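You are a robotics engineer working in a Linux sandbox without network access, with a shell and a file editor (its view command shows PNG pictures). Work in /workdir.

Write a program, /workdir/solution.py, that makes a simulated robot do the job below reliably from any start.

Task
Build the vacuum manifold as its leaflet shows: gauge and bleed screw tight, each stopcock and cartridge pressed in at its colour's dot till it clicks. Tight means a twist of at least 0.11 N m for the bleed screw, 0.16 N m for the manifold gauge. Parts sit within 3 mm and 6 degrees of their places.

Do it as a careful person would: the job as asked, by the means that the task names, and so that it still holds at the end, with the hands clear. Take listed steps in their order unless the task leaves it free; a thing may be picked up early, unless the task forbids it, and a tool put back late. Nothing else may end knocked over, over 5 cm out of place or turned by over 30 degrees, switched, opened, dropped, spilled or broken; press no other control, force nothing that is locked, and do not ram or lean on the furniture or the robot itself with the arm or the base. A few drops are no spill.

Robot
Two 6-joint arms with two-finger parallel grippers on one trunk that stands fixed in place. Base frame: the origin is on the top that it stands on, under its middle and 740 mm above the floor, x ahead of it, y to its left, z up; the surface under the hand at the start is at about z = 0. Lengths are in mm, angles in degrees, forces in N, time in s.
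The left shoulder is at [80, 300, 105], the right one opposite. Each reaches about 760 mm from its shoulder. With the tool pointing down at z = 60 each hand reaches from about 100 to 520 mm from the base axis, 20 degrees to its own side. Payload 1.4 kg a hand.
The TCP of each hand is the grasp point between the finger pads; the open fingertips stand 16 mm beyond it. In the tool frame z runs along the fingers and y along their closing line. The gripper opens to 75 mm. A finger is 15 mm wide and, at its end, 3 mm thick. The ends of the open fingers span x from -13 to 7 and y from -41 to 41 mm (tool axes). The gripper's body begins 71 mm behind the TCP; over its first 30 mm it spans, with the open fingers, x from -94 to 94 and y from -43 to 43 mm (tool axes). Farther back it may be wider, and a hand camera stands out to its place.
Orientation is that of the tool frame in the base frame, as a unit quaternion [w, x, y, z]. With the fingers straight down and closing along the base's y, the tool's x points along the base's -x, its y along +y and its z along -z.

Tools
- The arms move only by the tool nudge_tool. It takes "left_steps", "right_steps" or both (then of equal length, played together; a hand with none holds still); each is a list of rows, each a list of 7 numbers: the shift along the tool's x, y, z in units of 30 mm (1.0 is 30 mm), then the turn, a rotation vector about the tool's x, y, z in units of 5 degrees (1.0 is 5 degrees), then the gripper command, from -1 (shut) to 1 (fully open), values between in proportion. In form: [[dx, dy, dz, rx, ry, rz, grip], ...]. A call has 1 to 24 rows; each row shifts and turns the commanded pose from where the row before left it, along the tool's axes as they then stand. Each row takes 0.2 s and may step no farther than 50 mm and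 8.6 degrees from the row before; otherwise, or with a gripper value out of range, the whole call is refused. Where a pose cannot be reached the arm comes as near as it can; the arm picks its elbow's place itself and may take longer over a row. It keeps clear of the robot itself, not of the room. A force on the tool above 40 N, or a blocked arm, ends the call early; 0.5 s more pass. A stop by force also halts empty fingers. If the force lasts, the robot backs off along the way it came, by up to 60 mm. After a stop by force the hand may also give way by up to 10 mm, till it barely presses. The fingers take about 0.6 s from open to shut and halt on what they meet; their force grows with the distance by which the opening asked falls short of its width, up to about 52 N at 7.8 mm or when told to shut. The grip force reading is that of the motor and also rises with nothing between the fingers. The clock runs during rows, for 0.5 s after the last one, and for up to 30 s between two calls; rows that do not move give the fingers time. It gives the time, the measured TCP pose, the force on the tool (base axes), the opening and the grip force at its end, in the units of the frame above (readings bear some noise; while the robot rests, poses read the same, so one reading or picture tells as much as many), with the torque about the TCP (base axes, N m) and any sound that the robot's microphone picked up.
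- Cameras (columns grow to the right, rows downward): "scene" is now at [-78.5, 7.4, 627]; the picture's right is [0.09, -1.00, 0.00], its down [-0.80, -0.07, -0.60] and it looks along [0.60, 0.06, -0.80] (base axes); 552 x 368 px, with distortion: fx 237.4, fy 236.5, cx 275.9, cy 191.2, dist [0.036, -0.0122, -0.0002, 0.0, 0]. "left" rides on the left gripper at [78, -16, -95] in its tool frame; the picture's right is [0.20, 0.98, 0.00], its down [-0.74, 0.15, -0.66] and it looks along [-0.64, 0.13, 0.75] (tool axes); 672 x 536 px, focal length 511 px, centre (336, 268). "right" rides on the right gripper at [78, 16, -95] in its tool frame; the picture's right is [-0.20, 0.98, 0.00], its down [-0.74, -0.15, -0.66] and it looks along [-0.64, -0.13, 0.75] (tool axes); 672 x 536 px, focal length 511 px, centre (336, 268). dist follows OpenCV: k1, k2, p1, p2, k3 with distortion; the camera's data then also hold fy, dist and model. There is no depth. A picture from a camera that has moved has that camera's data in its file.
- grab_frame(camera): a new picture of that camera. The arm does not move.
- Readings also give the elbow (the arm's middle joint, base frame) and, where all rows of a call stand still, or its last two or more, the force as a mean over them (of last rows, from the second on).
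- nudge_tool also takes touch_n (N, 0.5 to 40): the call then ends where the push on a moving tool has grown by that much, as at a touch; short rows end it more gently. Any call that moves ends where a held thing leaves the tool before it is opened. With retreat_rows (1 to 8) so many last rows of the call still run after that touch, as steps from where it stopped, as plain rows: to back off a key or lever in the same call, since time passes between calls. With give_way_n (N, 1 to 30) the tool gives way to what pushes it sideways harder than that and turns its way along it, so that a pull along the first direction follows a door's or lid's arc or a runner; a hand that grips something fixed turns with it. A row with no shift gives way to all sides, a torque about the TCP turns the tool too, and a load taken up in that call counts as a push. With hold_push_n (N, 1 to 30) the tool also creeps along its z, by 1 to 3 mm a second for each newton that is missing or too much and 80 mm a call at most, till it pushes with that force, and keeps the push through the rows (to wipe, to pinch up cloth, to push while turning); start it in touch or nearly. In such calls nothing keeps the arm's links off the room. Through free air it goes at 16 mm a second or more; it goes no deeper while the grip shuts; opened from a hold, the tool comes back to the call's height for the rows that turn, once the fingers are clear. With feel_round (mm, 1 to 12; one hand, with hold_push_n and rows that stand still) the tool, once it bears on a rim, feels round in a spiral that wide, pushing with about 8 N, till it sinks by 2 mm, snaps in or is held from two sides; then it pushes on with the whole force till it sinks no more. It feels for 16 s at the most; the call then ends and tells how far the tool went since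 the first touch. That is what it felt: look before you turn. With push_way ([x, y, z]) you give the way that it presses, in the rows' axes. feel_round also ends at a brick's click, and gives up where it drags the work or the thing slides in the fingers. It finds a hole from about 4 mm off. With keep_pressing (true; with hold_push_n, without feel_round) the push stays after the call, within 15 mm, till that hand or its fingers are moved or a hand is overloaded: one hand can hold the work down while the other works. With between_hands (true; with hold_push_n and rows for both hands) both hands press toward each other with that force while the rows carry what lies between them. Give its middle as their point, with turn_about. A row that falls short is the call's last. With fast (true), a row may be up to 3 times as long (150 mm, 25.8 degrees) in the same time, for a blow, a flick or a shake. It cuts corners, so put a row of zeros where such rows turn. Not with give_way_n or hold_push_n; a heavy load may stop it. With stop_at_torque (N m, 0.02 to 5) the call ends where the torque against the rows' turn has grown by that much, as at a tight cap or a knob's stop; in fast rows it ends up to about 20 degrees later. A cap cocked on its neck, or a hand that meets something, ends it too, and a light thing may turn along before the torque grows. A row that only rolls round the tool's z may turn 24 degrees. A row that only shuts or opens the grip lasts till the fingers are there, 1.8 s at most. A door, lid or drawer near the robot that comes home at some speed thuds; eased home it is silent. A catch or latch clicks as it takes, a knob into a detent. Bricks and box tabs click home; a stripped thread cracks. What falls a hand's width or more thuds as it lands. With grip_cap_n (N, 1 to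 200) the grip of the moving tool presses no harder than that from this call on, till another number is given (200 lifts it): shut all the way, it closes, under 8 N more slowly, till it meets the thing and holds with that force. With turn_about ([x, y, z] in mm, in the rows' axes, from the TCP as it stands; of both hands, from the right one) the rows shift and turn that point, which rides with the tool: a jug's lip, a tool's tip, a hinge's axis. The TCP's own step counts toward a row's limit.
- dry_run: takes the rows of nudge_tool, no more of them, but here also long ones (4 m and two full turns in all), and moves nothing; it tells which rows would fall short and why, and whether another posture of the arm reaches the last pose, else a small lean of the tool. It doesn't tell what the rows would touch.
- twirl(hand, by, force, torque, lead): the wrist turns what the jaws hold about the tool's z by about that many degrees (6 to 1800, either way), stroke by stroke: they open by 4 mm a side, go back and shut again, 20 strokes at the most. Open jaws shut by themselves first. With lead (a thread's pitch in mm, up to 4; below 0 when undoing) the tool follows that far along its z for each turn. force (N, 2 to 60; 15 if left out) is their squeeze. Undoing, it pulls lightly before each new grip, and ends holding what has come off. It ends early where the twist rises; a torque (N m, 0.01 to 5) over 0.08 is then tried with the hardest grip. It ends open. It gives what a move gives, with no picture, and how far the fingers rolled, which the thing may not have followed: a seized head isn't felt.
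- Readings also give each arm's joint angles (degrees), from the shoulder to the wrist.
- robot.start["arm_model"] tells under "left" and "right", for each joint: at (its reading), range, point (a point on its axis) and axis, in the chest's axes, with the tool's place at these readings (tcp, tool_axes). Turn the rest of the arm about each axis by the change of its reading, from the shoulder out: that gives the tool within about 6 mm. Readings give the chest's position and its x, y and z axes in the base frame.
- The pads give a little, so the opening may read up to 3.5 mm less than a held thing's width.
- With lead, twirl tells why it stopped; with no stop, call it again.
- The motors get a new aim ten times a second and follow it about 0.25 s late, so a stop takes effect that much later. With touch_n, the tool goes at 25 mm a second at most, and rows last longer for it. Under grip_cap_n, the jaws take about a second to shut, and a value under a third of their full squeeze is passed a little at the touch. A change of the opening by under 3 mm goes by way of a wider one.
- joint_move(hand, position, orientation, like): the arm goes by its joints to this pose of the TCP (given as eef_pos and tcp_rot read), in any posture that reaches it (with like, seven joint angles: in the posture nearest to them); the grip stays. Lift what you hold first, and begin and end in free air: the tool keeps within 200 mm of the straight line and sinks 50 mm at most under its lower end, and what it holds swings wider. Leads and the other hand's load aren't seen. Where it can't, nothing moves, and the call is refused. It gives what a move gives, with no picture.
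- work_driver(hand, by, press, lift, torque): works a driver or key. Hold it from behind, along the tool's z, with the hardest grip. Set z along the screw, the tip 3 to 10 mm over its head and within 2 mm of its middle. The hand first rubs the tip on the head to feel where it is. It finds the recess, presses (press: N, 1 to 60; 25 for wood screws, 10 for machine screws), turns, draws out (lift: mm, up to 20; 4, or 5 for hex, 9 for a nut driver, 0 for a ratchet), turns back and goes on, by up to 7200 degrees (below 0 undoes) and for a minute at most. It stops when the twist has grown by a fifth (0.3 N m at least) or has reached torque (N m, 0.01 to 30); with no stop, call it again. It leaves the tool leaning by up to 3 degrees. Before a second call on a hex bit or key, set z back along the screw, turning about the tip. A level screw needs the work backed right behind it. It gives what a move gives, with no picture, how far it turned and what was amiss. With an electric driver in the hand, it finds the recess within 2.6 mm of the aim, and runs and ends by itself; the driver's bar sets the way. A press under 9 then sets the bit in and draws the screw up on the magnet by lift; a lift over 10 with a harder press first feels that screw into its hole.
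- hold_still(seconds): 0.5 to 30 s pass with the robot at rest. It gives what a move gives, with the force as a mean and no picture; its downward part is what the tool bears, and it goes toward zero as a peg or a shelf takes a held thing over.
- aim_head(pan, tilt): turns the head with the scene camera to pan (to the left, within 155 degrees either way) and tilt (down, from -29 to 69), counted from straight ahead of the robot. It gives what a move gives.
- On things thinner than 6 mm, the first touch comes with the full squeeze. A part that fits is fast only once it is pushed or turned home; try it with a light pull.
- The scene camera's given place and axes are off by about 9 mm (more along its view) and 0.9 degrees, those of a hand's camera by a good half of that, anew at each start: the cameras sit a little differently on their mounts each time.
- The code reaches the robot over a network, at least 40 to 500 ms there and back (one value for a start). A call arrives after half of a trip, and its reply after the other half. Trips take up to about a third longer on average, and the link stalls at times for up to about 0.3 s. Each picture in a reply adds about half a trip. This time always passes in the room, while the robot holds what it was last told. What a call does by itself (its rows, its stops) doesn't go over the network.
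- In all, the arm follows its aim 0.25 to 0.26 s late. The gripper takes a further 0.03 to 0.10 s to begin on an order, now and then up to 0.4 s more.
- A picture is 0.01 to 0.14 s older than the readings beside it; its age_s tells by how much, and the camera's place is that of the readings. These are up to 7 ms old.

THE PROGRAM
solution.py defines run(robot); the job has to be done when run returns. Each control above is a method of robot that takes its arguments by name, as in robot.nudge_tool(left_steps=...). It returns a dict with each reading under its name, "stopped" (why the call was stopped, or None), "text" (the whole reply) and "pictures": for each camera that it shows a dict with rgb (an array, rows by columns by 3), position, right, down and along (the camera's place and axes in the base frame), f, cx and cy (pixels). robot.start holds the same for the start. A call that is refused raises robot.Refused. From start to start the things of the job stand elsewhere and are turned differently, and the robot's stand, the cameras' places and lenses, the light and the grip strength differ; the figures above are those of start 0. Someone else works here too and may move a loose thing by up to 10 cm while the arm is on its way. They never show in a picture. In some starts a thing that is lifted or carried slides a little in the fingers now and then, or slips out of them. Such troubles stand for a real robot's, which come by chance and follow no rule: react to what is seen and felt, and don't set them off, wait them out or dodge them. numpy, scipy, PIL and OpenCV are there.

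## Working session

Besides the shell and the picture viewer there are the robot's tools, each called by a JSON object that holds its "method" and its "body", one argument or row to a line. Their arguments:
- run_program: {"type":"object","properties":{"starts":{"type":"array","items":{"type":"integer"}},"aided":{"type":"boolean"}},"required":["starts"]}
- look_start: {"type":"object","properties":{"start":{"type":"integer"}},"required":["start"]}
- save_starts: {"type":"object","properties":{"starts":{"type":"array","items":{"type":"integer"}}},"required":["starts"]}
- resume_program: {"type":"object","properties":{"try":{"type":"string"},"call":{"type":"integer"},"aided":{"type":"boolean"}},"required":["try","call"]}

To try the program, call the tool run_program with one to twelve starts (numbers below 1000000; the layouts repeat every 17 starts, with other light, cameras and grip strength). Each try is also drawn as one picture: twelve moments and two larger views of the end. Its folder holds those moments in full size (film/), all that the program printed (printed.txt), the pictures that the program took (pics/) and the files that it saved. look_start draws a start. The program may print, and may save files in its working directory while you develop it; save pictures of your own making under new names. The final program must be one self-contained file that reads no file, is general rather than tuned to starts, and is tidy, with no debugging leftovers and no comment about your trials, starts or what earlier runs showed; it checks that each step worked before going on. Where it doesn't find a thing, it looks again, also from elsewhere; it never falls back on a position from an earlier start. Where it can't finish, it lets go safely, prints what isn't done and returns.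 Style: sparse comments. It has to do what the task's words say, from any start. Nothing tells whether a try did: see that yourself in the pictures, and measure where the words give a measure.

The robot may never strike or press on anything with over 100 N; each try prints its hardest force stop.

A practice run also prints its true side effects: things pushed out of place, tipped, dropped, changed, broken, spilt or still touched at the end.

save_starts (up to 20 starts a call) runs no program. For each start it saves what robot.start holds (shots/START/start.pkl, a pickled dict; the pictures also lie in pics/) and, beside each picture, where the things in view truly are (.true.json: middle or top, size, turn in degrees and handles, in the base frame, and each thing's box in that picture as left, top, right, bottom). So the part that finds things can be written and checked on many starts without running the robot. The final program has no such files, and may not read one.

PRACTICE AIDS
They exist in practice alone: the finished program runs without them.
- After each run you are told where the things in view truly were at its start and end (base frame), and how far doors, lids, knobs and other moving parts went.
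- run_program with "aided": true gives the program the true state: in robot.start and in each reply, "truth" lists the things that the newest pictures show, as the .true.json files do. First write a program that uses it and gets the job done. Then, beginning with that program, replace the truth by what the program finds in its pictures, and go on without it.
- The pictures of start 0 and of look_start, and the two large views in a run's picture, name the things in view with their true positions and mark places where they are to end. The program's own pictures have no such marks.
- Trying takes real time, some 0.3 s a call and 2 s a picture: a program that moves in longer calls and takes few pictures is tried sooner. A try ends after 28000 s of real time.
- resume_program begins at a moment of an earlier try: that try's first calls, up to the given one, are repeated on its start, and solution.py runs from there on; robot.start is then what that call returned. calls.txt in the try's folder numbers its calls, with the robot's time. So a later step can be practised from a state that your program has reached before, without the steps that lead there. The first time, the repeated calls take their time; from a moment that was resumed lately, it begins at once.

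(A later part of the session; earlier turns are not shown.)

{"method": "run_program", "body": {
  "starts": [78,79,80,81,82,83,84,85,87],
  "aided": true
}}

```text
start 78: the program ran to its end; ended at 1025 s after 410 calls; force stops 0; side effects: none; picture: runs/023_start78/film.png
truly, at the start (base frame, mm): manifold base middle [253.0, 30.0, 9.0], turned -88.0 degrees; vial insert middle [139.0, -48.0, 9.0], turned -80.0 degrees; amber vial middle [275.0, 324.0, 32.0], turned -53.0 degrees; amber vial middle [306.0, 283.0, 32.0], turned -53.0 degrees; amber vial middle [313.0, 353.0, 32.0], turned -53.0 degrees; amber vial middle [344.0, 312.0, 32.0], turned -53.0 degrees; manifold chamber middle [459.0, -77.0, 37.0], turned -90.0 degrees; manifold lid middle [361.0, 33.0, 9.0], turned -92.0 degrees; bleed screw middle [224.0, 285.0, 26.0], turned -53.0 degrees; manifold gauge middle [256.0, 244.0, 33.0], turned -53.0 degrees; red stopcock middle [312.0, -174.0, 31.0], turned -105.0 degrees; yellow stopcock middle [227.0, -151.0, 31.0], turned -105.0 degrees; green stopcock middle [354.0, -185.0, 31.0], turned -105.0 degrees; blue stopcock middle [269.0, -162.0, 31.0], turned -105.0 degrees; red cartridge middle [261.0, -210.0, 40.0], turned -105.0 degrees; yellow cartridge middle [347.0, -232.0, 40.0], turned -105.0 degrees
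truly, at the end (base frame, mm): manifold base middle [253.0, 30.0, 9.0], turned -88.0 degrees; vial insert middle [252.0, 76.0, 20.0], turned -88.0 degrees; amber vial middle [275.0, 324.0, 32.0], turned -53.0 degrees; amber vial middle [407.0, 35.0, 9.0], turned 20.0 degrees; amber vial middle [313.0, 353.0, 32.0], turned -53.0 degrees; amber vial middle [344.0, 312.0, 32.0], turned -53.0 degrees; manifold chamber middle [253.0, 30.0, 48.0], turned -88.0 degrees; manifold lid middle [253.0, 30.0, 87.0], turned -88.0 degrees; bleed screw middle [255.0, -19.0, 105.0], turned -58.0 degrees; manifold gauge middle [256.0, -68.0, 111.0], turned -138.0 degrees; red stopcock middle [245.0, 129.0, 98.0], turned -88.0 degrees; yellow stopcock middle [227.0, -151.0, 31.0], turned -105.0 degrees; green stopcock middle [354.0, -185.0, 31.0], turned -105.0 degrees; blue stopcock middle [269.0, -162.0, 31.0], turned -105.0 degrees; red cartridge middle [249.0, 129.0, 148.0], turned 113.0 degrees; yellow cartridge middle [347.0, -232.0, 40.0], turned -105.0 degrees
[81] INDUCED vial 1 [273.  67.  52.] 9/12
[82] the vial 1 slipped out of the left hand; trying again
[100] FOUND [307.  51.   8.] 90 true ([307.0, 53.0, 9.0], 90)
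[100] no grasp for the vial 1; trying again
[103] no grasp for the vial 1; trying again
[104] no grasp for the vial 1; trying again
[105] no grasp for the vial 1; trying again
[106] no grasp for the vial 1; trying again
[107] no grasp for the vial 1; trying again
[108] no grasp for the vial 1; trying again
[108] FAILED Trouble('the vial 1 could not be fitted')
[243] INDUCED red stopcock [ 325. -135.   64.] 3/16
[244] the red stopcock slipped out of the right hand; trying again
[261] FOUND [ 320. -170.   35.] 89 true ([316.0, -168.0, 34.0], 90)
[289] the red stopcock does not sit in its place yet; trying again
[311] FOUND [250. 129.  98.] 0 true ([250.0, 124.0, 99.0], 0)
[351] INDUCED red cartridge [306.  32. 146.] 12/18
[352] the red cartridge slipped out of the right hand; trying again
[367] FOUND [363.  54.  15.] 71 true ([363.0, 55.0, 15.0], 71)

start 79: the program ran to its end; ended at 1384 s after 521 calls; force stops 1, the hardest at 42 N; side effects: none; picture: runs/023_start79/film.png
truly, at the start (base frame, mm): manifold base middle [268.0, 9.0, 9.0], turned -88.0 degrees; vial insert middle [122.0, 12.0, 9.0], turned -107.0 degrees; amber vial middle [370.0, 277.0, 32.0], turned -120.0 degrees; amber vial middle [344.0, 232.0, 32.0], turned -120.0 degrees; amber vial middle [411.0, 253.0, 32.0], turned -120.0 degrees; amber vial middle [385.0, 208.0, 32.0], turned -120.0 degrees; manifold chamber middle [444.0, -83.0, 37.0], turned -93.0 degrees; manifold lid middle [362.0, 20.0, 9.0], turned -90.0 degrees; bleed screw middle [314.0, 309.0, 26.0], turned -120.0 degrees; manifold gauge middle [288.0, 264.0, 33.0], turned -120.0 degrees; red stopcock middle [318.0, -185.0, 31.0], turned -88.0 degrees; yellow stopcock middle [230.0, -188.0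, 31.0], turned -88.0 degrees; green stopcock middle [362.0, -183.0, 31.0], turned -88.0 degrees; blue stopcock middle [274.0, -186.0, 31.0], turned -88.0 degrees; red cartridge middle [281.0, -234.0, 40.0], turned -88.0 degrees; yellow cartridge middle [368.0, -230.0, 40.0], turned -88.0 degrees
truly, at the end (base frame, mm): manifold base middle [268.0, 9.0, 9.0], turned -88.0 degrees; vial insert middle [267.0, 54.0, 20.0], turned -88.0 degrees; amber vial middle [370.0, 277.0, 32.0], turned -120.0 degrees; amber vial middle [411.0, 253.0, 32.0], turned -120.0 degrees; amber vial middle [386.0, 208.0, 32.0], turned -120.0 degrees; manifold chamber middle [268.0, 9.0, 48.0], turned -88.0 degrees; manifold lid middle [268.0, 9.0, 87.0], turned -88.0 degrees; bleed screw middle [270.0, -40.0, 105.0], turned 141.0 degrees; manifold gauge middle [271.0, -89.0, 111.0], turned 163.0 degrees; red stopcock middle [318.0, -185.0, 31.0], turned -88.0 degrees; yellow stopcock middle [230.0, -188.0, 31.0], turned -88.0 degrees; green stopcock middle [263.0, 36.0, 98.0], turned -88.0 degrees; blue stopcock middle [274.0, -186.0, 31.0], turned -88.0 degrees; red cartridge middle [281.0, -234.0, 40.0], turned -88.0 degrees; yellow cartridge middle [368.0, -230.0, 40.0], turned -88.0 degrees; green cartridge middle [268.0, 36.0, 148.0], turned 159.0 degrees
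[108] INDUCED chamber [442. -89.  16.] 1/14
[109] the chamber slipped out of the right hand; trying again
[122] FOUND [438. -88.  37.] 0 true ([438.0, -86.0, 37.0], 0)
[218] INDUCED gauge [268. -84. 123.] 15/16
[219] the gauge slipped out of the left hand; trying again
[234] FOUND [268. -82. 115.] 1 true ([268.0, -82.0, 116.0], 0)
[276] INDUCED green stopcock [311.  -9. 116.] 9/12
[277] the green stopcock slipped out of the right hand; trying again
[295] FOUND [502.  22.   6.] 91 true ([503.0, 20.0, 6.0], 90)
[316] the green stopcock had to be laid down another way; trying again
[333] FOUND [159. -71.   6.] 90 true ([162.0, -73.0, 6.0], 90)
[364] the green stopcock does not sit in its place yet; trying again
[384] FOUND [267.  36.  99.] 0 true ([269.0, 33.0, 99.0], 0)
[430] INDUCED green cartridge [285. -13. 159.] 16/19
[431] the green cartridge slipped out of the right hand; trying again
[473] FOUND [392. 173.   9.] 88 true None
[480] the left arm was stopped: stopped in row 5 (left hand): the force on the tool passed its limit at 42 N (the readings are from after the stop); the commanded pose is now the measured one; trying again
[494] no clear way for the left arm; trying again

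start 80: the program ran to its end; ended at 1797 s after 400 calls; force stops 0; side effects: none; picture: runs/023_start80/film.png
truly, at the start (base frame, mm): manifold base middle [297.0, -34.0, 9.0], turned -90.0 degrees; vial insert middle [191.0, 19.0, 9.0], turned -106.0 degrees; amber vial middle [410.0, 227.0, 32.0], turned -118.0 degrees; amber vial middle [386.0, 181.0, 32.0], turned -118.0 degrees; amber vial middle [452.0, 205.0, 32.0], turned -118.0 degrees; amber vial middle [428.0, 159.0, 32.0], turned -118.0 degrees; manifold chamber middle [515.0, -19.0, 37.0], turned -82.0 degrees; manifold lid middle [412.0, -13.0, 9.0], turned -96.0 degrees; bleed screw middle [353.0, 257.0, 26.0], turned -118.0 degrees; manifold gauge middle [329.0, 211.0, 33.0], turned -118.0 degrees; red stopcock middle [342.0, -275.0, 31.0], turned -102.0 degrees; yellow stopcock middle [256.0, -256.0, 31.0], turned -102.0 degrees; green stopcock middle [385.0, -284.0, 31.0], turned -102.0 degrees; blue stopcock middle [299.0, -266.0, 31.0], turned -102.0 degrees; red cartridge middle [293.0, -313.0, 40.0], turned -102.0 degrees; yellow cartridge middle [379.0, -332.0, 40.0], turned -102.0 degrees
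truly, at the end (base frame, mm): manifold base middle [297.0, -34.0, 9.0], turned -90.0 degrees; vial insert middle [297.0, 10.0, 20.0], turned -90.0 degrees; amber vial middle [410.0, 227.0, 32.0], turned -118.0 degrees; amber vial middle [296.0, -44.0, 39.0], turned -160.0 degrees; amber vial middle [452.0, 205.0, 32.0], turned -118.0 degrees; amber vial middle [428.0, 159.0, 32.0], turned -118.0 degrees; manifold chamber middle [503.0, -63.0, 29.0], turned -86.0 degrees; manifold lid middle [405.0, -13.0, 9.0], turned -98.0 degrees; bleed screw middle [353.0, 257.0, 26.0], turned -118.0 degrees; manifold gauge middle [329.0, 211.0, 33.0], turned -118.0 degrees; red stopcock middle [342.0, -275.0, 31.0], turned -102.0 degrees; yellow stopcock middle [256.0, -256.0, 31.0], turned -102.0 degrees; green stopcock middle [385.0, -284.0, 31.0], turned -102.0 degrees; blue stopcock middle [299.0, -266.0, 31.0], turned -102.0 degrees; red cartridge middle [293.0, -313.0, 40.0], turned -102.0 degrees; yellow cartridge middle [379.0, -332.0, 40.0], turned -102.0 degrees
[109] INDUCED chamber [460. -60.  70.] 5/17
[110] the chamber slipped out of the left hand; trying again
[397] the chamber is nowhere to be seen
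[398] NOTFOUND [466. -59. 121.] 10 true ([503.0, -63.0, 29.0], 90)
[398] FAILED Trouble('the chamber could not be fitted')

start 81: the program ran to its end; ended at 1078 s after 480 calls; force stops 0; side effects: none; picture: runs/023_start81/film.png
truly, at the start (base frame, mm): manifold base middle [260.0, 33.0, 9.0], turned -85.0 degrees; vial insert middle [168.0, 56.0, 9.0], turned -87.0 degrees; amber vial middle [330.0, 267.0, 32.0], turned -96.0 degrees; amber vial middle [325.0, 215.0, 32.0], turned -96.0 degrees; amber vial middle [378.0, 262.0, 32.0], turned -96.0 degrees; amber vial middle [373.0, 210.0, 32.0], turned -96.0 degrees; manifold chamber middle [473.0, 59.0, 37.0], turned -94.0 degrees; manifold lid middle [369.0, 35.0, 9.0], turned -91.0 degrees; bleed screw middle [267.0, 273.0, 26.0], turned -96.0 degrees; manifold gauge middle [261.0, 221.0, 33.0], turned -96.0 degrees; red stopcock middle [267.0, -205.0, 31.0], turned -129.0 degrees; yellow stopcock middle [199.0, -149.0, 31.0], turned -129.0 degrees; green stopcock middle [301.0, -232.0, 31.0], turned -129.0 degrees; blue stopcock middle [233.0, -177.0, 31.0], turned -129.0 degrees; red cartridge middle [206.0, -217.0, 40.0], turned -129.0 degrees; yellow cartridge middle [274.0, -272.0, 40.0], turned -129.0 degrees
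truly, at the end (base frame, mm): manifold base middle [260.0, 33.0, 9.0], turned -85.0 degrees; vial insert middle [256.0, 79.0, 20.0], turned -86.0 degrees; amber vial middle [330.0, 267.0, 32.0], turned -96.0 degrees; amber vial middle [378.0, 262.0, 32.0], turned -96.0 degrees; amber vial middle [373.0, 210.0, 32.0], turned -96.0 degrees; manifold chamber middle [259.0, 34.0, 48.0], turned -85.0 degrees; manifold lid middle [258.0, 34.0, 87.0], turned -85.0 degrees; bleed screw middle [253.0, -9.0, 108.0], turned 110.0 degrees; manifold gauge middle [266.0, -63.0, 111.0], turned -155.0 degrees; red stopcock middle [267.0, -205.0, 31.0], turned -129.0 degrees; yellow stopcock middle [199.0, -149.0, 31.0], turned -129.0 degrees; green stopcock middle [252.0, 61.0, 98.0], turned -83.0 degrees; blue stopcock middle [233.0, -177.0, 31.0], turned -129.0 degrees; red cartridge middle [206.0, -217.0, 40.0], turned -129.0 degrees; yellow cartridge middle [275.0, -272.0, 40.0], turned -129.0 degrees; green cartridge middle [256.0, 61.0, 149.0], turned -84.0 degrees
[113] INDUCED chamber [468.  64.  21.] 1/14
[114] the chamber slipped out of the left hand; trying again
[127] FOUND [464.  63.  37.] 0 true ([463.0, 60.0, 37.0], 0)
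[170] INDUCED lid [321.  33. 163.] 6/10
[171] the lid slipped out of the left hand; trying again
[184] FOUND [348.  10.  10.] 5 true ([347.0, 7.0, 10.0], 5)
[232] INDUCED screw [274. 275.  41.] 1/22
[233] the screw slipped out of the left hand; trying again
[250] FOUND [235. 301.   0.] 2 true ([234.0, 298.0, 13.0], 180)
[250] no clear way for the left arm; trying again
[337] INDUCED green stopcock [260.  60. 113.] 15/15
[338] the green stopcock slipped out of the right hand; trying again
[353] FOUND [258.  64.  99.] 0 true ([252.0, 60.0, 99.0], 0)
[402] INDUCED green cartridge [231.  16. 162.] 21/24
[403] the green cartridge slipped out of the right hand; trying again
[420] FOUND [184.  15.  12.] 93 true None
[451] the left arm was stopped: stopped in row 5 (left hand): the arm was blocked; the commanded pose is now the measured one; trying again

start 82: the program ran to its end; ended at 1005 s after 396 calls; force stops 0; side effects: none; picture: runs/023_start82/film.png
truly, at the start (base frame, mm): manifold base middle [303.0, -18.0, 9.0], turned -89.0 degrees; vial insert middle [192.0, -106.0, 9.0], turned -88.0 degrees; amber vial middle [277.0, 264.0, 32.0], turned -56.0 degrees; amber vial middle [306.0, 221.0, 32.0], turned -56.0 degrees; amber vial middle [317.0, 291.0, 32.0], turned -56.0 degrees; amber vial middle [346.0, 247.0, 32.0], turned -56.0 degrees; manifold chamber middle [510.0, 6.0, 37.0], turned -88.0 degrees; manifold lid middle [427.0, -51.0, 9.0], turned -90.0 degrees; bleed screw middle [224.0, 228.0, 26.0], turned -56.0 degrees; manifold gauge middle [253.0, 185.0, 33.0], turned -56.0 degrees; red stopcock middle [350.0, -273.0, 31.0], turned -102.0 degrees; yellow stopcock middle [264.0, -254.0, 31.0], turned -102.0 degrees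; green stopcock middle [393.0, -282.0, 31.0], turned -102.0 degrees; blue stopcock middle [307.0, -263.0, 31.0], turned -102.0 degrees; red cartridge middle [301.0, -311.0, 40.0], turned -102.0 degrees; yellow cartridge middle [387.0, -330.0, 40.0], turned -102.0 degrees
truly, at the end (base frame, mm): manifold base middle [303.0, -18.0, 9.0], turned -89.0 degrees; vial insert middle [303.0, 27.0, 20.0], turned -90.0 degrees; amber vial middle [277.0, 264.0, 32.0], turned -56.0 degrees; amber vial middle [303.0, -27.0, 39.0], turned -89.0 degrees; amber vial middle [317.0, 291.0, 32.0], turned -56.0 degrees; amber vial middle [346.0, 247.0, 32.0], turned -56.0 degrees; manifold chamber middle [303.0, -18.0, 48.0], turned -89.0 degrees; manifold lid middle [303.0, -17.0, 87.0], turned -89.0 degrees; bleed screw middle [299.0, 73.0, 108.0], turned -46.0 degrees; manifold gauge middle [304.0, -115.0, 111.0], turned -110.0 degrees; red stopcock middle [388.0, -1.0, 6.0], turned -153.0 degrees; yellow stopcock middle [264.0, -254.0, 31.0], turned -102.0 degrees; green stopcock middle [393.0, -282.0, 31.0], turned -102.0 degrees; blue stopcock middle [307.0, -263.0, 31.0], turned -102.0 degrees; red cartridge middle [301.0, -311.0, 40.0], turned -102.0 degrees; yellow cartridge middle [387.0, -330.0, 40.0], turned -102.0 degrees
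[108] the left arm cannot reach [517.   8.  88.]; trying again
[189] INDUCED screw [301.  72. 122.] 10/16
[190] the screw slipped out of the left hand; trying again
[206] FOUND [304.  68. 109.] 59 true ([299.0, 73.0, 108.0], 0)
[219] the screw cannot be made out; trying again
[236] the screw cannot be made out; trying again
[253] the screw cannot be made out; trying again
[270] the screw cannot be made out; trying again
[287] the screw cannot be made out; trying again
[304] the screw cannot be made out; trying again
[321] the screw cannot be made out; trying again
[324] FAILED Trouble('the screw could not be fitted')
[365] INDUCED red stopcock [372. -43. 104.] 9/14
[366] the red stopcock slipped out of the right hand; trying again
[386] FOUND [386.  -7.   7.] 89 true ([388.0, -1.0, 6.0], 90)
[386] no grasp for the red stopcock; trying again
[391] no grasp for the red stopcock; trying again
[392] no grasp for the red stopcock; trying again
[393] no grasp for the red stopcock; trying again
[394] no grasp for the red stopcock; trying again
[395] no grasp for the red stopcock; trying again
[396] no grasp for the red stopcock; trying again
[396] FAILED Trouble('the red stopcock could not be fitted')

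start 83: the program ran to its end; ended at 1883 s after 519 calls; force stops 0; side effects: none; picture: runs/023_start83/film.png
truly, at the start (base frame, mm): manifold base middle [259.0, 24.0, 9.0], turned -90.0 degrees; vial insert middle [137.0, 26.0, 9.0], turned -107.0 degrees; amber vial middle [292.0, 283.0, 32.0], turned -98.0 degrees; amber vial middle [284.0, 231.0, 32.0], turned -98.0 degrees; amber vial middle [339.0, 276.0, 32.0], turned -98.0 degrees; amber vial middle [332.0, 225.0, 32.0], turned -98.0 degrees; manifold chamber middle [457.0, 30.0, 37.0], turned -96.0 degrees; manifold lid middle [354.0, 21.0, 9.0], turned -89.0 degrees; bleed screw middle [228.0, 292.0, 26.0], turned -98.0 degrees; manifold gauge middle [221.0, 240.0, 33.0], turned -98.0 degrees; red stopcock middle [284.0, -192.0, 31.0], turned -110.0 degrees; yellow stopcock middle [201.0, -162.0, 31.0], turned -110.0 degrees; green stopcock middle [325.0, -207.0, 31.0], turned -110.0 degrees; blue stopcock middle [242.0, -177.0, 31.0], turned -110.0 degrees; red cartridge middle [230.0, -224.0, 40.0], turned -110.0 degrees; yellow cartridge middle [313.0, -253.0, 40.0], turned -110.0 degrees
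truly, at the end (base frame, mm): manifold base middle [259.0, 24.0, 9.0], turned -90.0 degrees; vial insert middle [259.0, 68.0, 20.0], turned -90.0 degrees; amber vial middle [292.0, 283.0, 32.0], turned -98.0 degrees; amber vial middle [259.0, 14.0, 39.0], turned -150.0 degrees; amber vial middle [339.0, 276.0, 32.0], turned -98.0 degrees; amber vial middle [332.0, 225.0, 32.0], turned -98.0 degrees; manifold chamber middle [259.0, 24.0, 48.0], turned -90.0 degrees; manifold lid middle [361.0, 59.0, 9.0], turned -89.0 degrees; bleed screw middle [228.0, 292.0, 26.0], turned -98.0 degrees; manifold gauge middle [221.0, 240.0, 33.0], turned -98.0 degrees; red stopcock middle [284.0, -192.0, 31.0], turned -110.0 degrees; yellow stopcock middle [201.0, -162.0, 31.0], turned -110.0 degrees; green stopcock middle [325.0, -207.0, 31.0], turned -110.0 degrees; blue stopcock middle [242.0, -177.0, 31.0], turned -110.0 degrees; red cartridge middle [230.0, -224.0, 40.0], turned -110.0 degrees; yellow cartridge middle [313.0, -253.0, 40.0], turned -110.0 degrees
[107] the chamber slipped out of the right hand; trying again
[120] FOUND [456.  32.  36.] 0 true ([458.0, 30.0, 37.0], 0)
[132] INDUCED chamber [350.  59. 166.] 10/21
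[133] the chamber slipped out of the left hand; trying again
[146] FOUND [351.  51.  54.] 0 true ([353.0, 49.0, 54.0], 0)
[190] the lid slipped out of the left hand; trying again
[515] the lid is nowhere to be seen
[516] NOTFOUND [276.  66. 141.] 6 true ([361.0, 59.0, 9.0], 180)
[516] FAILED Trouble('the lid could not be fitted')

start 84: the program ran to its end; ended at 2063 s after 711 calls; force stops 1, the hardest at 40 N; side effects: none; picture: runs/023_start84/film.png
truly, at the start (base frame, mm): manifold base middle [312.0, 27.0, 9.0], turned -88.0 degrees; vial insert middle [213.0, -32.0, 9.0], turned -90.0 degrees; amber vial middle [309.0, 302.0, 32.0], turned -121.0 degrees; amber vial middle [282.0, 257.0, 32.0], turned -121.0 degrees; amber vial middle [350.0, 278.0, 32.0], turned -121.0 degrees; amber vial middle [324.0, 233.0, 32.0], turned -121.0 degrees; manifold chamber middle [495.0, 78.0, 37.0], turned -91.0 degrees; manifold lid middle [413.0, 24.0, 9.0], turned -87.0 degrees; bleed screw middle [254.0, 334.0, 26.0], turned -121.0 degrees; manifold gauge middle [227.0, 290.0, 33.0], turned -121.0 degrees; red stopcock middle [282.0, -232.0, 31.0], turned -62.0 degrees; yellow stopcock middle [204.0, -274.0, 31.0], turned -62.0 degrees; green stopcock middle [320.0, -212.0, 31.0], turned -62.0 degrees; blue stopcock middle [243.0, -253.0, 31.0], turned -62.0 degrees; red cartridge middle [270.0, -293.0, 40.0], turned -62.0 degrees; yellow cartridge middle [347.0, -252.0, 40.0], turned -62.0 degrees
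truly, at the end (base frame, mm): manifold base middle [312.0, 27.0, 9.0], turned -88.0 degrees; vial insert middle [311.0, 72.0, 20.0], turned -87.0 degrees; amber vial middle [309.0, 302.0, 32.0], turned -121.0 degrees; amber vial middle [350.0, 278.0, 32.0], turned -121.0 degrees; amber vial middle [324.0, 233.0, 32.0], turned -121.0 degrees; manifold chamber middle [312.0, 26.0, 48.0], turned -88.0 degrees; manifold lid middle [311.0, 27.0, 87.0], turned -87.0 degrees; bleed screw middle [177.0, 355.0, 11.0], turned -118.0 degrees; manifold gauge middle [316.0, -71.0, 111.0], turned 140.0 degrees; red stopcock middle [282.0, -232.0, 31.0], turned -62.0 degrees; yellow stopcock middle [148.0, -381.0, 6.0], turned 91.0 degrees; green stopcock middle [320.0, -212.0, 31.0], turned -62.0 degrees; blue stopcock middle [243.0, -253.0, 31.0], turned -62.0 degrees; red cartridge middle [270.0, -293.0, 40.0], turned -62.0 degrees; yellow cartridge middle [347.0, -252.0, 40.0], turned -62.0 degrees; green cartridge middle [231.0, -314.0, 40.0], turned -62.0 degrees
[54] INDUCED insert [312.  76.  37.] 9/9
[55] the insert slipped out of the left hand; trying again
[87] FOUND [313.  75.  24.] 3 true ([311.0, 73.0, 24.0], 3)
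[154] INDUCED chamber [332.  24. 130.] 14/18
[155] the chamber slipped out of the left hand; trying again
[168] FOUND [314.  29.  48.] 0 true ([312.0, 27.0, 48.0], 0)
[246] INDUCED screw [266. 312.  49.] 3/18
[247] the screw slipped out of the left hand; trying again
[271] FOUND [183. 355.  18.] 157 true ([177.0, 355.0, 11.0], 90)
[274] the right arm fell short; trying again
[284] the right arm fell short; trying again
[294] the right arm fell short; trying again
[304] the right arm fell short; trying again
[314] the right arm fell short; trying again
[324] the right arm fell short; trying again
[334] the right arm fell short; trying again
[340] FAILED Trouble('the screw could not be fitted')
[378] INDUCED yellow stopcock [ 223. -261.   54.] 2/19
[379] the yellow stopcock slipped out of the right hand; trying again
[708] the yellow stopcock is nowhere to be seen
[709] NOTFOUND [ 224. -261.   78.] 2 true ([148.0, -381.0, 6.0], 90)
[709] FAILED Trouble('the yellow stopcock could not be fitted')

start 85: the program ran to its end; ended at 1025 s after 382 calls; force stops 0; side effects: none; picture: runs/023_start85/film.png
truly, at the start (base frame, mm): manifold base middle [305.0, -50.0, 9.0], turned -85.0 degrees; vial insert middle [210.0, -82.0, 9.0], turned -96.0 degrees; amber vial middle [286.0, 241.0, 32.0], turned -87.0 degrees; amber vial middle [289.0, 189.0, 32.0], turned -87.0 degrees; amber vial middle [334.0, 244.0, 32.0], turned -87.0 degrees; amber vial middle [336.0, 192.0, 32.0], turned -87.0 degrees; manifold chamber middle [515.0, 83.0, 37.0], turned -86.0 degrees; manifold lid middle [428.0, 7.0, 9.0], turned -89.0 degrees; bleed screw middle [222.0, 238.0, 26.0], turned -87.0 degrees; manifold gauge middle [225.0, 186.0, 33.0], turned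 -87.0 degrees; red stopcock middle [375.0, -288.0, 31.0], turned -114.0 degrees; yellow stopcock middle [295.0, -251.0, 31.0], turned -114.0 degrees; green stopcock middle [415.0, -306.0, 31.0], turned -114.0 degrees; blue stopcock middle [335.0, -270.0, 31.0], turned -114.0 degrees; red cartridge middle [319.0, -315.0, 40.0], turned -114.0 degrees; yellow cartridge middle [399.0, -351.0, 40.0], turned -114.0 degrees
truly, at the end (base frame, mm): manifold base middle [305.0, -50.0, 9.0], turned -85.0 degrees; vial insert middle [301.0, -5.0, 20.0], turned -86.0 degrees; amber vial middle [286.0, 241.0, 32.0], turned -87.0 degrees; amber vial middle [306.0, -58.0, 39.0], turned -125.0 degrees; amber vial middle [334.0, 244.0, 32.0], turned -87.0 degrees; amber vial middle [336.0, 192.0, 32.0], turned -87.0 degrees; manifold chamber middle [305.0, -51.0, 48.0], turned -85.0 degrees; manifold lid middle [306.0, -51.0, 87.0], turned -85.0 degrees; bleed screw middle [310.0, -100.0, 105.0], turned 79.0 degrees; manifold gauge middle [314.0, -148.0, 111.0], turned -145.0 degrees; red stopcock middle [375.0, -288.0, 31.0], turned -114.0 degrees; yellow stopcock middle [295.0, -251.0, 31.0], turned -114.0 degrees; green stopcock middle [415.0, -306.0, 31.0], turned -114.0 degrees; blue stopcock middle [565.0, -10.0, 6.0], turned -22.0 degrees; red cartridge middle [319.0, -315.0, 40.0], turned -114.0 degrees; yellow cartridge middle [399.0, -351.0, 40.0], turned -114.0 degrees
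[49] the insert has been moved by 60 mm
[49] the way to the insert has changed; trying again
[116] INDUCED chamber [505.  89.   7.] 1/14
[117] the chamber slipped out of the left hand; trying again
[131] FOUND [498.  88.  37.] 0 true ([497.0, 88.0, 37.0], 0)
[142] the chamber slipped out of the left hand; trying again
[155] FOUND [505.  62.  37.] 0 true ([504.0, 62.0, 37.0], 0)
[225] INDUCED screw [279. 185.  91.] 5/18
[226] the screw slipped out of the left hand; trying again
[242] FOUND [254. 206.  30.] 51 true ([253.0, 205.0, 31.0], 56)
[335] INDUCED blue stopcock [343. -97. 139.] 10/14
[336] the blue stopcock slipped out of the right hand; trying again
[373] FOUND [562.  -8.   7.] 92 true ([565.0, -10.0, 6.0], 90)
[373] no grasp for the blue stopcock; trying again
[377] no grasp for the blue stopcock; trying again
[378] no grasp for the blue stopcock; trying again
[379] no grasp for the blue stopcock; trying again
[380] no grasp for the blue stopcock; trying again
[381] no grasp for the blue stopcock; trying again
[382] no grasp for the blue stopcock; trying again
[382] FAILED Trouble('the blue stopcock could not be fitted')

start 87: the program ran to its end; ended at 1004 s after 451 calls; force stops 0; side effects: none; picture: runs/023_start87/film.png
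truly, at the start (base frame, mm): manifold base middle [260.0, 24.0, 9.0], turned -91.0 degrees; vial insert middle [159.0, -46.0, 9.0], turned -71.0 degrees; amber vial middle [302.0, 333.0, 32.0], turned -88.0 degrees; amber vial middle [304.0, 281.0, 32.0], turned -88.0 degrees; amber vial middle [350.0, 335.0, 32.0], turned -88.0 degrees; amber vial middle [352.0, 283.0, 32.0], turned -88.0 degrees; manifold chamber middle [460.0, 10.0, 37.0], turned -87.0 degrees; manifold lid middle [367.0, 80.0, 9.0], turned -85.0 degrees; bleed screw middle [238.0, 331.0, 26.0], turned -88.0 degrees; manifold gauge middle [240.0, 279.0, 33.0], turned -88.0 degrees; red stopcock middle [270.0, -219.0, 31.0], turned -110.0 degrees; yellow stopcock middle [187.0, -189.0, 31.0], turned -110.0 degrees; green stopcock middle [311.0, -234.0, 31.0], turned -110.0 degrees; blue stopcock middle [228.0, -204.0, 31.0], turned -110.0 degrees; red cartridge middle [216.0, -251.0, 40.0], turned -110.0 degrees; yellow cartridge middle [299.0, -281.0, 40.0], turned -110.0 degrees
truly, at the end (base frame, mm): manifold base middle [260.0, 24.0, 9.0], turned -91.0 degrees; vial insert middle [261.0, 69.0, 20.0], turned -91.0 degrees; amber vial middle [302.0, 333.0, 32.0], turned -88.0 degrees; amber vial middle [260.0, 15.0, 39.0], turned -141.0 degrees; amber vial middle [350.0, 335.0, 32.0], turned -88.0 degrees; amber vial middle [352.0, 282.0, 32.0], turned -88.0 degrees; manifold chamber middle [260.0, 24.0, 48.0], turned -91.0 degrees; manifold lid middle [260.0, 51.0, 91.0], turned -90.0 degrees; bleed screw middle [260.0, 2.0, 107.0], turned 151.0 degrees; manifold gauge middle [260.0, -48.0, 112.0], turned 179.0 degrees; red stopcock middle [270.0, -219.0, 31.0], turned -110.0 degrees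; yellow stopcock middle [256.0, 114.0, 104.0], turned -97.0 degrees; green stopcock middle [311.0, -234.0, 31.0], turned -110.0 degrees; blue stopcock middle [228.0, -204.0, 31.0], turned -110.0 degrees; red cartridge middle [216.0, -251.0, 40.0], turned -110.0 degrees; yellow cartridge middle [260.0, 112.0, 155.0], turned 2.0 degrees
[226] INDUCED yellow stopcock [262.  85. 113.] 19/19
[227] the yellow stopcock slipped out of the left hand; trying again
[244] FOUND [261.  84.  99.] 1 true ([258.0, 88.0, 99.0], 0)
[286] INDUCED yellow cartridge [ 310. -266.   54.] 3/17
[287] the yellow cartridge slipped out of the right hand; trying again
[302] FOUND [ 368. -290.   10.] 88 true ([371.0, -287.0, 9.0], 87)
[330] the right arm was stopped: stopped in row 6 (right hand): the arm was blocked; the commanded pose is now the measured one; trying again
[340] the yellow stopcock is not where it was; trying again
[363] the right arm was stopped: stopped in row 6 (right hand): the arm was blocked; the commanded pose is now the measured one; trying again
[367] no clear way for the right arm; trying again
[388] the right arm was stopped: stopped in row 6 (right hand): the arm was blocked; the commanded pose is now the measured one; trying again
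[416] FOUND [ 398. -332.   11.] 90 true ([398.0, -331.0, 9.0], 88)
```

```bash
cd /workdir; ls; wc -l src/*.py; cat runs/023_start87/notes.txt | head -150
```

```text
dev
old
pics
runs
shots
solution.py
src
start0
v
    99 src/a_geo.py
    63 src/b_arm.py
   153 src/c_shapes.py
   157 src/d_parts.py
   298 src/e_vision.py
   204 src/f_world.py
   320 src/g_hand.py
    94 src/h_find.py
   724 src/j_job.py
  2112 total
  [17] route 31 -0.8
== insert call 39 507s cpu 106
  [40] plan left cost 11 [-3.   0.  25.5] [ 0.  0. -1.] False
  [47] before grip [-0.3  0.3  0.5 -0.1  0.1  0.2]
  [50] in hand [-0.4  0.1  0.2 -0.1  0.2  0.2] 31.2
  [59] hover [-0.8  0.2  0.7  0.1 -0.2 -0.1] [-0.8, 0.6, -0.4] False
  [61] down [-0.2  0.6 -0.2 -0.1  0.1 -0.3] [1.1, -1.0, 0.1] False
  [62] pressed 4 [-0.3  0.5 -0.5 -0.2  0.  -0.1] [0.8, -0.2, 4.0] False
  [66] left at [-1.   0.1  0.5  0.1  0.3  0. ] True
== vial 1 call 66 596s cpu 118
  [67] plan left cost 9 [-0. -3. 49.] [ 0.  0. -1.] False
  [76] before grip [ 0.1 -0.4 -0.7 -0.1 -0.   0.3]
  [79] in hand [ 0.   0.8 -0.  -1.5 -0.4  0.1] 16.7
  [85] hover [ 0.1  0.2 23.2  0.7  0.1  0. ] [0.5, -1.7, 0.1] False
  [86] down [-0.3  0.5 13.8 -0.7 -0.4  0.3] [-1.0, 0.1, -0.2] False
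  [88] pressed 4 [ 0.3  0.3  0.8  0.  -0.1  0.2] [0.8, -0.9, 5.4] False
  [92] pic 92 right tray 0.40 n43 s1 BAD
  [92] left at [-0.6  0.3  0.7  0.2  0.2 -0. ] True
== chamber call 92 681s cpu 127
  [93] plan left cost 23 [-5.6  0.  71.5] [ 0.3  0.  -0.9] False
  [101] before grip [-0.6 -0.8  1.  -0.1  0.1 -0.2]
  [104] in hand [-0.6  0.   1.  -0.1  0.2 -0.2] 57.6
  [104] route 78 0.4
  [112] pic 112 base 0.93 n13 s0 BAD
  [113] pic 113 insert 0.36 n20 s0 BAD
  [114] hover [-0.2  0.3 -0.8 -0.   0.4  0.1] [-0.8, 0.3, -3.5] False
  [116] down [-0.6  2.1  0.4  0.3 -0.1  0.2] [-2.2, 1.4, -2.9] False
  [117] pressed 4 [-0.3  0.4  0.   0.2  0.  -0. ] [1.6, -0.3, 1.4] False
  [121] left at [-0.3  0.6 -0.3 -0.2 -0.5 -0.1] True
== lid call 121 794s cpu 140
  [122] plan right cost 18 [ 4.1 -0.  25.5] [-0.1  0.  -1. ] False
  [124] route 27 2.9
  [131] before grip [-0.1  0.7 -0.9  0.3 -0.1  0.2]
  [134] in hand [-0.1  0.1 -0.6  0.2 -0.2  0.2] 57.9
  [134] route 56 -0.8
  [137] pic 137 chamber 0.00 n0 s0 BAD; chamber 0.00 n0 s0 BAD; chamber 0.00 n0 s0 BAD
  [137] route 39 0.4
  [140] pic 140 base 0.73 n180 s50 BAD
  [142] pic 142 chamber 0.00 n0 s0 BAD; chamber 0.00 n0 s0 BAD; chamber 0.00 n0 s0 BAD
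  [143] pic 143 base 0.65 n169 s36 BAD
  [143] hover [ 1.2 -0.5 -0.8 -0.1 -0.3  0.4] [-1.2, -0.1, -1.8] False
  [145] down [-0.7  0.5  0.6  0.1  0.1 -0.1] [1.1, 1.8, -0.3] False
  [146] pressed 4 [-0.5  0.4 -0.2 -0.   0.  -0. ] [0.1, 1.3, 3.3] False
  [150] left at [-0.3  0.2  0.2 -0.1  0.2 -0. ] True
== screw call 150 909s cpu 152
  [151] plan left cost 16 [ 3.8 -2.2 28.9] [-0.2  0.1 -1. ] False
  [161] before grip [ 0.2  0.6  0.7  0.5 -0.   0.3]
  [164] in hand [-0.7  0.3  0.5 -0.8 -1.3  0.5] 20.6
  [170] hover [-0.5  0.5  5.2  0.5  0.8 -0. ] [-0.8, -1.9, 0.4] False
  [172] hover [-1.4 -0.5  6.8  0.6  0.4  0.2] [1.1, -2.9, 0.4] False
  [174] hover [-0.5 -0.9  5.7  0.3  0.7  0.1] [0.5, -1.8, 0.7] False
  [176] hover [-0.5 -1.2  7.2  0.5  0.3  0.1] [-0.4, 0.2, 0.1] False
  [177] down [ 0.4  0.3  1.6 -0.4 -0.2 -0.1] [-1.5, -0.7, 2.5] False
  [178] pressed 4 [ 0.5  0.1  1.3 -0.2 -0.2 -0.2] [-1.6, -1.3, 3.9] False
  [182] left at [ 0.   0.   0.6 -0.  -0.1  0. ] True
== gauge call 182 1016s cpu 161
  [183] plan left cost 19 [ 2.8 -4.8 39.5] [-0.2  0.3 -0.9] False
  [189] before grip [ 0.4  0.2 -0.3 -0.4  0.2 -0.1]
  [192] in hand [ 0.2 -0.4 -0.7  1.1  0.9 -0.2] 40.7
  [192] route 54 2.5
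  [198] hover [-0.7  1.4  6.6  0.6  0.4  0.1] [0.7, -0.8, 0.8] False
  [200] hover [-0.9 -0.4  6.8  0.3  0.6  0.1] [-0.3, -1.0, -0.3] False
  [202] hover [-1.4  0.2  5.5  0.5  0.6  0. ] [0.4, -2.3, -0.7] False
  [204] hover [-1.4 -0.   5.1  0.3  0.8  0. ] [0.6, -0.7, -0.3] False
  [205] down [ 0.6 -0.4  1.4 -0.5 -0.3 -0.1] [0.0, -1.6, 0.5] False
  [206] pressed 4 [ 0.1 -1.  -0.2 -0.4 -0.  -0.2] [-0.6, -0.7, 5.1] False
  [210] left at [ 0.2 -0.   0.1  0.2 -0.3  0. ] True
== yellow stopcock call 210 1121s cpu 172
  [211] plan left cost 58 [-0.9 -6.3 44.7] [ 0.1  0.5 -0.9] False
  [219] before grip [-1.   0.4  0.6  0.1  0.1 -0.1]
  [222] in hand [-0.1 -0.1  0.4  0.2  0.4 -0.5] 12.3
  [224] route 67 2.5
  [226] INDUCED yellow stopcock [262.  85. 113.] 19/19
  [227] the yellow stopcock slipped out of the left hand; trying again
  [243] pic 243 base 0.58 n31 s11 BAD
  [243] examined 0.96 0.88 [261.5  84.2 104.3] 0.6 True
  [244] FOUND [261.  84.  99.] 1 true ([258.0, 88.0, 99.0], 0)
  [244] plan left cost 20 [-0.6 -4.3 46.4] [ 0.   0.2 -1. ] False
  [250] before grip [0.2 0.1 0.2 0.1 0.1 0.1]
  [253] in hand [ 0.1 -0.8  0.2 -0.   0.4  2.9] 12.7
  [263] hover [ 0.7  0.4 23.9  0.3  0.4  2.9] [1.2, -1.8, 0.5] False
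  [265] hover [ 0.1  0.4 24.1  0.6  0.5  0.2] [1.7, -1.6, 1.1] False
  [266] down [-0.5  0.1 16.4 -0.8 -0.6 -0.1] [0.1, -0.5, 0.3] False
  [268] <nudge_tool> heard: snap
  [268] pressed 13 [-0.9  0.3 -0.8 -0.1  0.1 -0. ] [-0.1, -0.2, 13.2] True
  [272] left at [-0.2 -0.3  0.4 -0.1  0.3  0. ] True
== yellow cartridge call 272 1556s cpu 263
  [273] plan right cost 19 [ 1.4 -5.4 56.5] [-0.1  0.3 -0.9] False
  [275] route 45 -0.7
  [281] before grip [ 0.2 -0.4  1.  -0.3  0.1 -0.1]
  [284] in hand [ 0.1 -0.4 -0.  -1.3  0.  -0.3] 18.3
  [284] route 27 -0.7
  [286] INDUCED yellow cartridge [ 310. -266.   54.] 3/17
  [287] the yellow cartridge slipped out of the right hand; trying again
  [301] examined 0.93 0.92 [ 376.6 -292.3   10.6] 88.1 True
  [302] FOUND [ 368. -290.   10.] 88 true ([371.0, -287.0, 9.0], 87)
  [302] plan right cost 39 [-8.5  0.  48.9] [ 1.   0.  -0.2] True
  [311] before grip [-0.2 -0.9  0.4  0.1  0.  -0.1]
  [315] in hand [ 0.5  0.2  0.3 -0.5 -0.6 -3.1] 14.5
  [315] route 145 2.5
  [319] pic 319 yellow stopcock 0.00 n0 s0 BAD; yellow stopcock 0.00 n0 s0 BAD; yellow stopcock 0.00 n0 s0 BAD
  [322] pic 322 right tray 0.58 n187 s1 BAD; yellow cartridge 0.80 n58 s53 BAD
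  [326] pic 326 right tray 0.39 n132 s1 BAD
  [326] hover [-0.2  0.2 10.2 -0.9 -0.3 -0.1] [0.0, -0.6, 1.2] False
  [327] down [ 0.2  0.   6.5  0.5 -0.1 -0.1] [0.5, -0.1, 0.9] False
  [328] pressed 3.5 [ 0.8 -0.7  4.1  0.2 -0.3 -0. ] [-0.3, -0.3, 2.8] False
  [330] <nudge_tool> heard: snap
  [330] <nudge_tool> stops so far: 1
  [330] <nudge_tool> stopped in row 6 (right hand): the arm was blocked; the commanded pose is now the measured one
  [330] the right arm was stopped: stopped in row 6 (right hand): the arm was blocked; the commanded pose is now the measured one; trying again
  [331] <nudge_tool> stops so far: 1
  [332] <nudge_tool> stops so far: 1
  [333] <joint_move> stops so far: 1
  [335] <nudge_tool> stops so far: 1
  [336] <joint_move> stops so far: 1
  [337] pic 337 yellow stopcock 0.00 n0 s0 BAD; yellow stopcock 0.00 n0 s0 BAD; yellow stopcock 0.00 n0 s0 BAD
  [338] <nudge_tool> stops so far: 1
  [339] <joint_move> stops so far: 1
  [340] pic 340 lid 0.15 n60 s11 BAD; yellow stopcock 0.07 n7 s6 BAD; lid 0.16 n70 s7 BAD; lid 0.67 n206 s99 BAD; yellow stopcock 0.58 n52 s119 BAD; yellow stopcock 0.76 n66 s39 BAD
  [340] the yellow stopcock is not where it was; trying again
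  [341] <nudge_tool> stops so far: 1
  [342] <nudge_tool> stops so far: 1
  [343] <nudge_tool> stops so far: 1
  [344] <joint_move> stops so far: 1
  [346] <nudge_tool> heard: pop
  [346] <nudge_tool> stops so far: 1
  [347] <joint_move> stops so far: 1
  [348] route 48 2.5
  [349] <nudge_tool> stops so far: 1
  [350] <joint_move> stops so far: 1
  [351] pic 351 yellow stopcock 0.00 n0 s0 BAD; yellow stopcock 0.00 n0 s0 BAD; yellow stopcock 0.00 n0 s0 BAD
  [352] <nudge_tool> stops so far: 1
  [353] <joint_move> stops so far: 1
  [354] pic 354 yellow stopcock 0.09 n9 s3 BAD
  [355] <nudge_tool> stops so far: 1
  [356] <nudge_tool> stops so far: 1
  [357] pic 357 yellow stopcock 0.00 n0 s0 BAD; yellow stopcock 0.00 n0 s0 BAD; yellow stopcock 0.00 n0 s0 BAD
  [358] pic 358 right tray 0.53 n178 s3 BAD; yellow stopcock 0.02 n2 s3 BAD
  [358] hover [-4.5  2.1 22.5 -0.2  2.   0.2] [-0.1, 0.1, 2.8] False
  [359] <nudge_tool> stops so far: 1
  [360] <nudge_tool> stops so far: 1
  [360] hover [ 0.9 -0.1  7.  -0.8 -0.2 -0.1] [-0.4, -0.2, 0.9] False
  [361] <nudge_tool> stops so far: 1
  [361] down [-0.3 -1.2  3.7  0.4 -0.5 -0. ] [0.1, -0.4, 1.4] False
  [362] <nudge_tool> stops so far: 1
  [363] <nudge_tool> heard: snap
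  [363] <nudge_tool> stops so far: 2
  [363] <nudge_tool> stopped in row 6 (right hand): the arm was blocked; the commanded pose is now the measured one
  [363] the right arm was stopped: stopped in row 6 (right hand): the arm was blocked; the commanded pose is now the measured one; trying again
  [364] <nudge_tool> stops so far: 2
```

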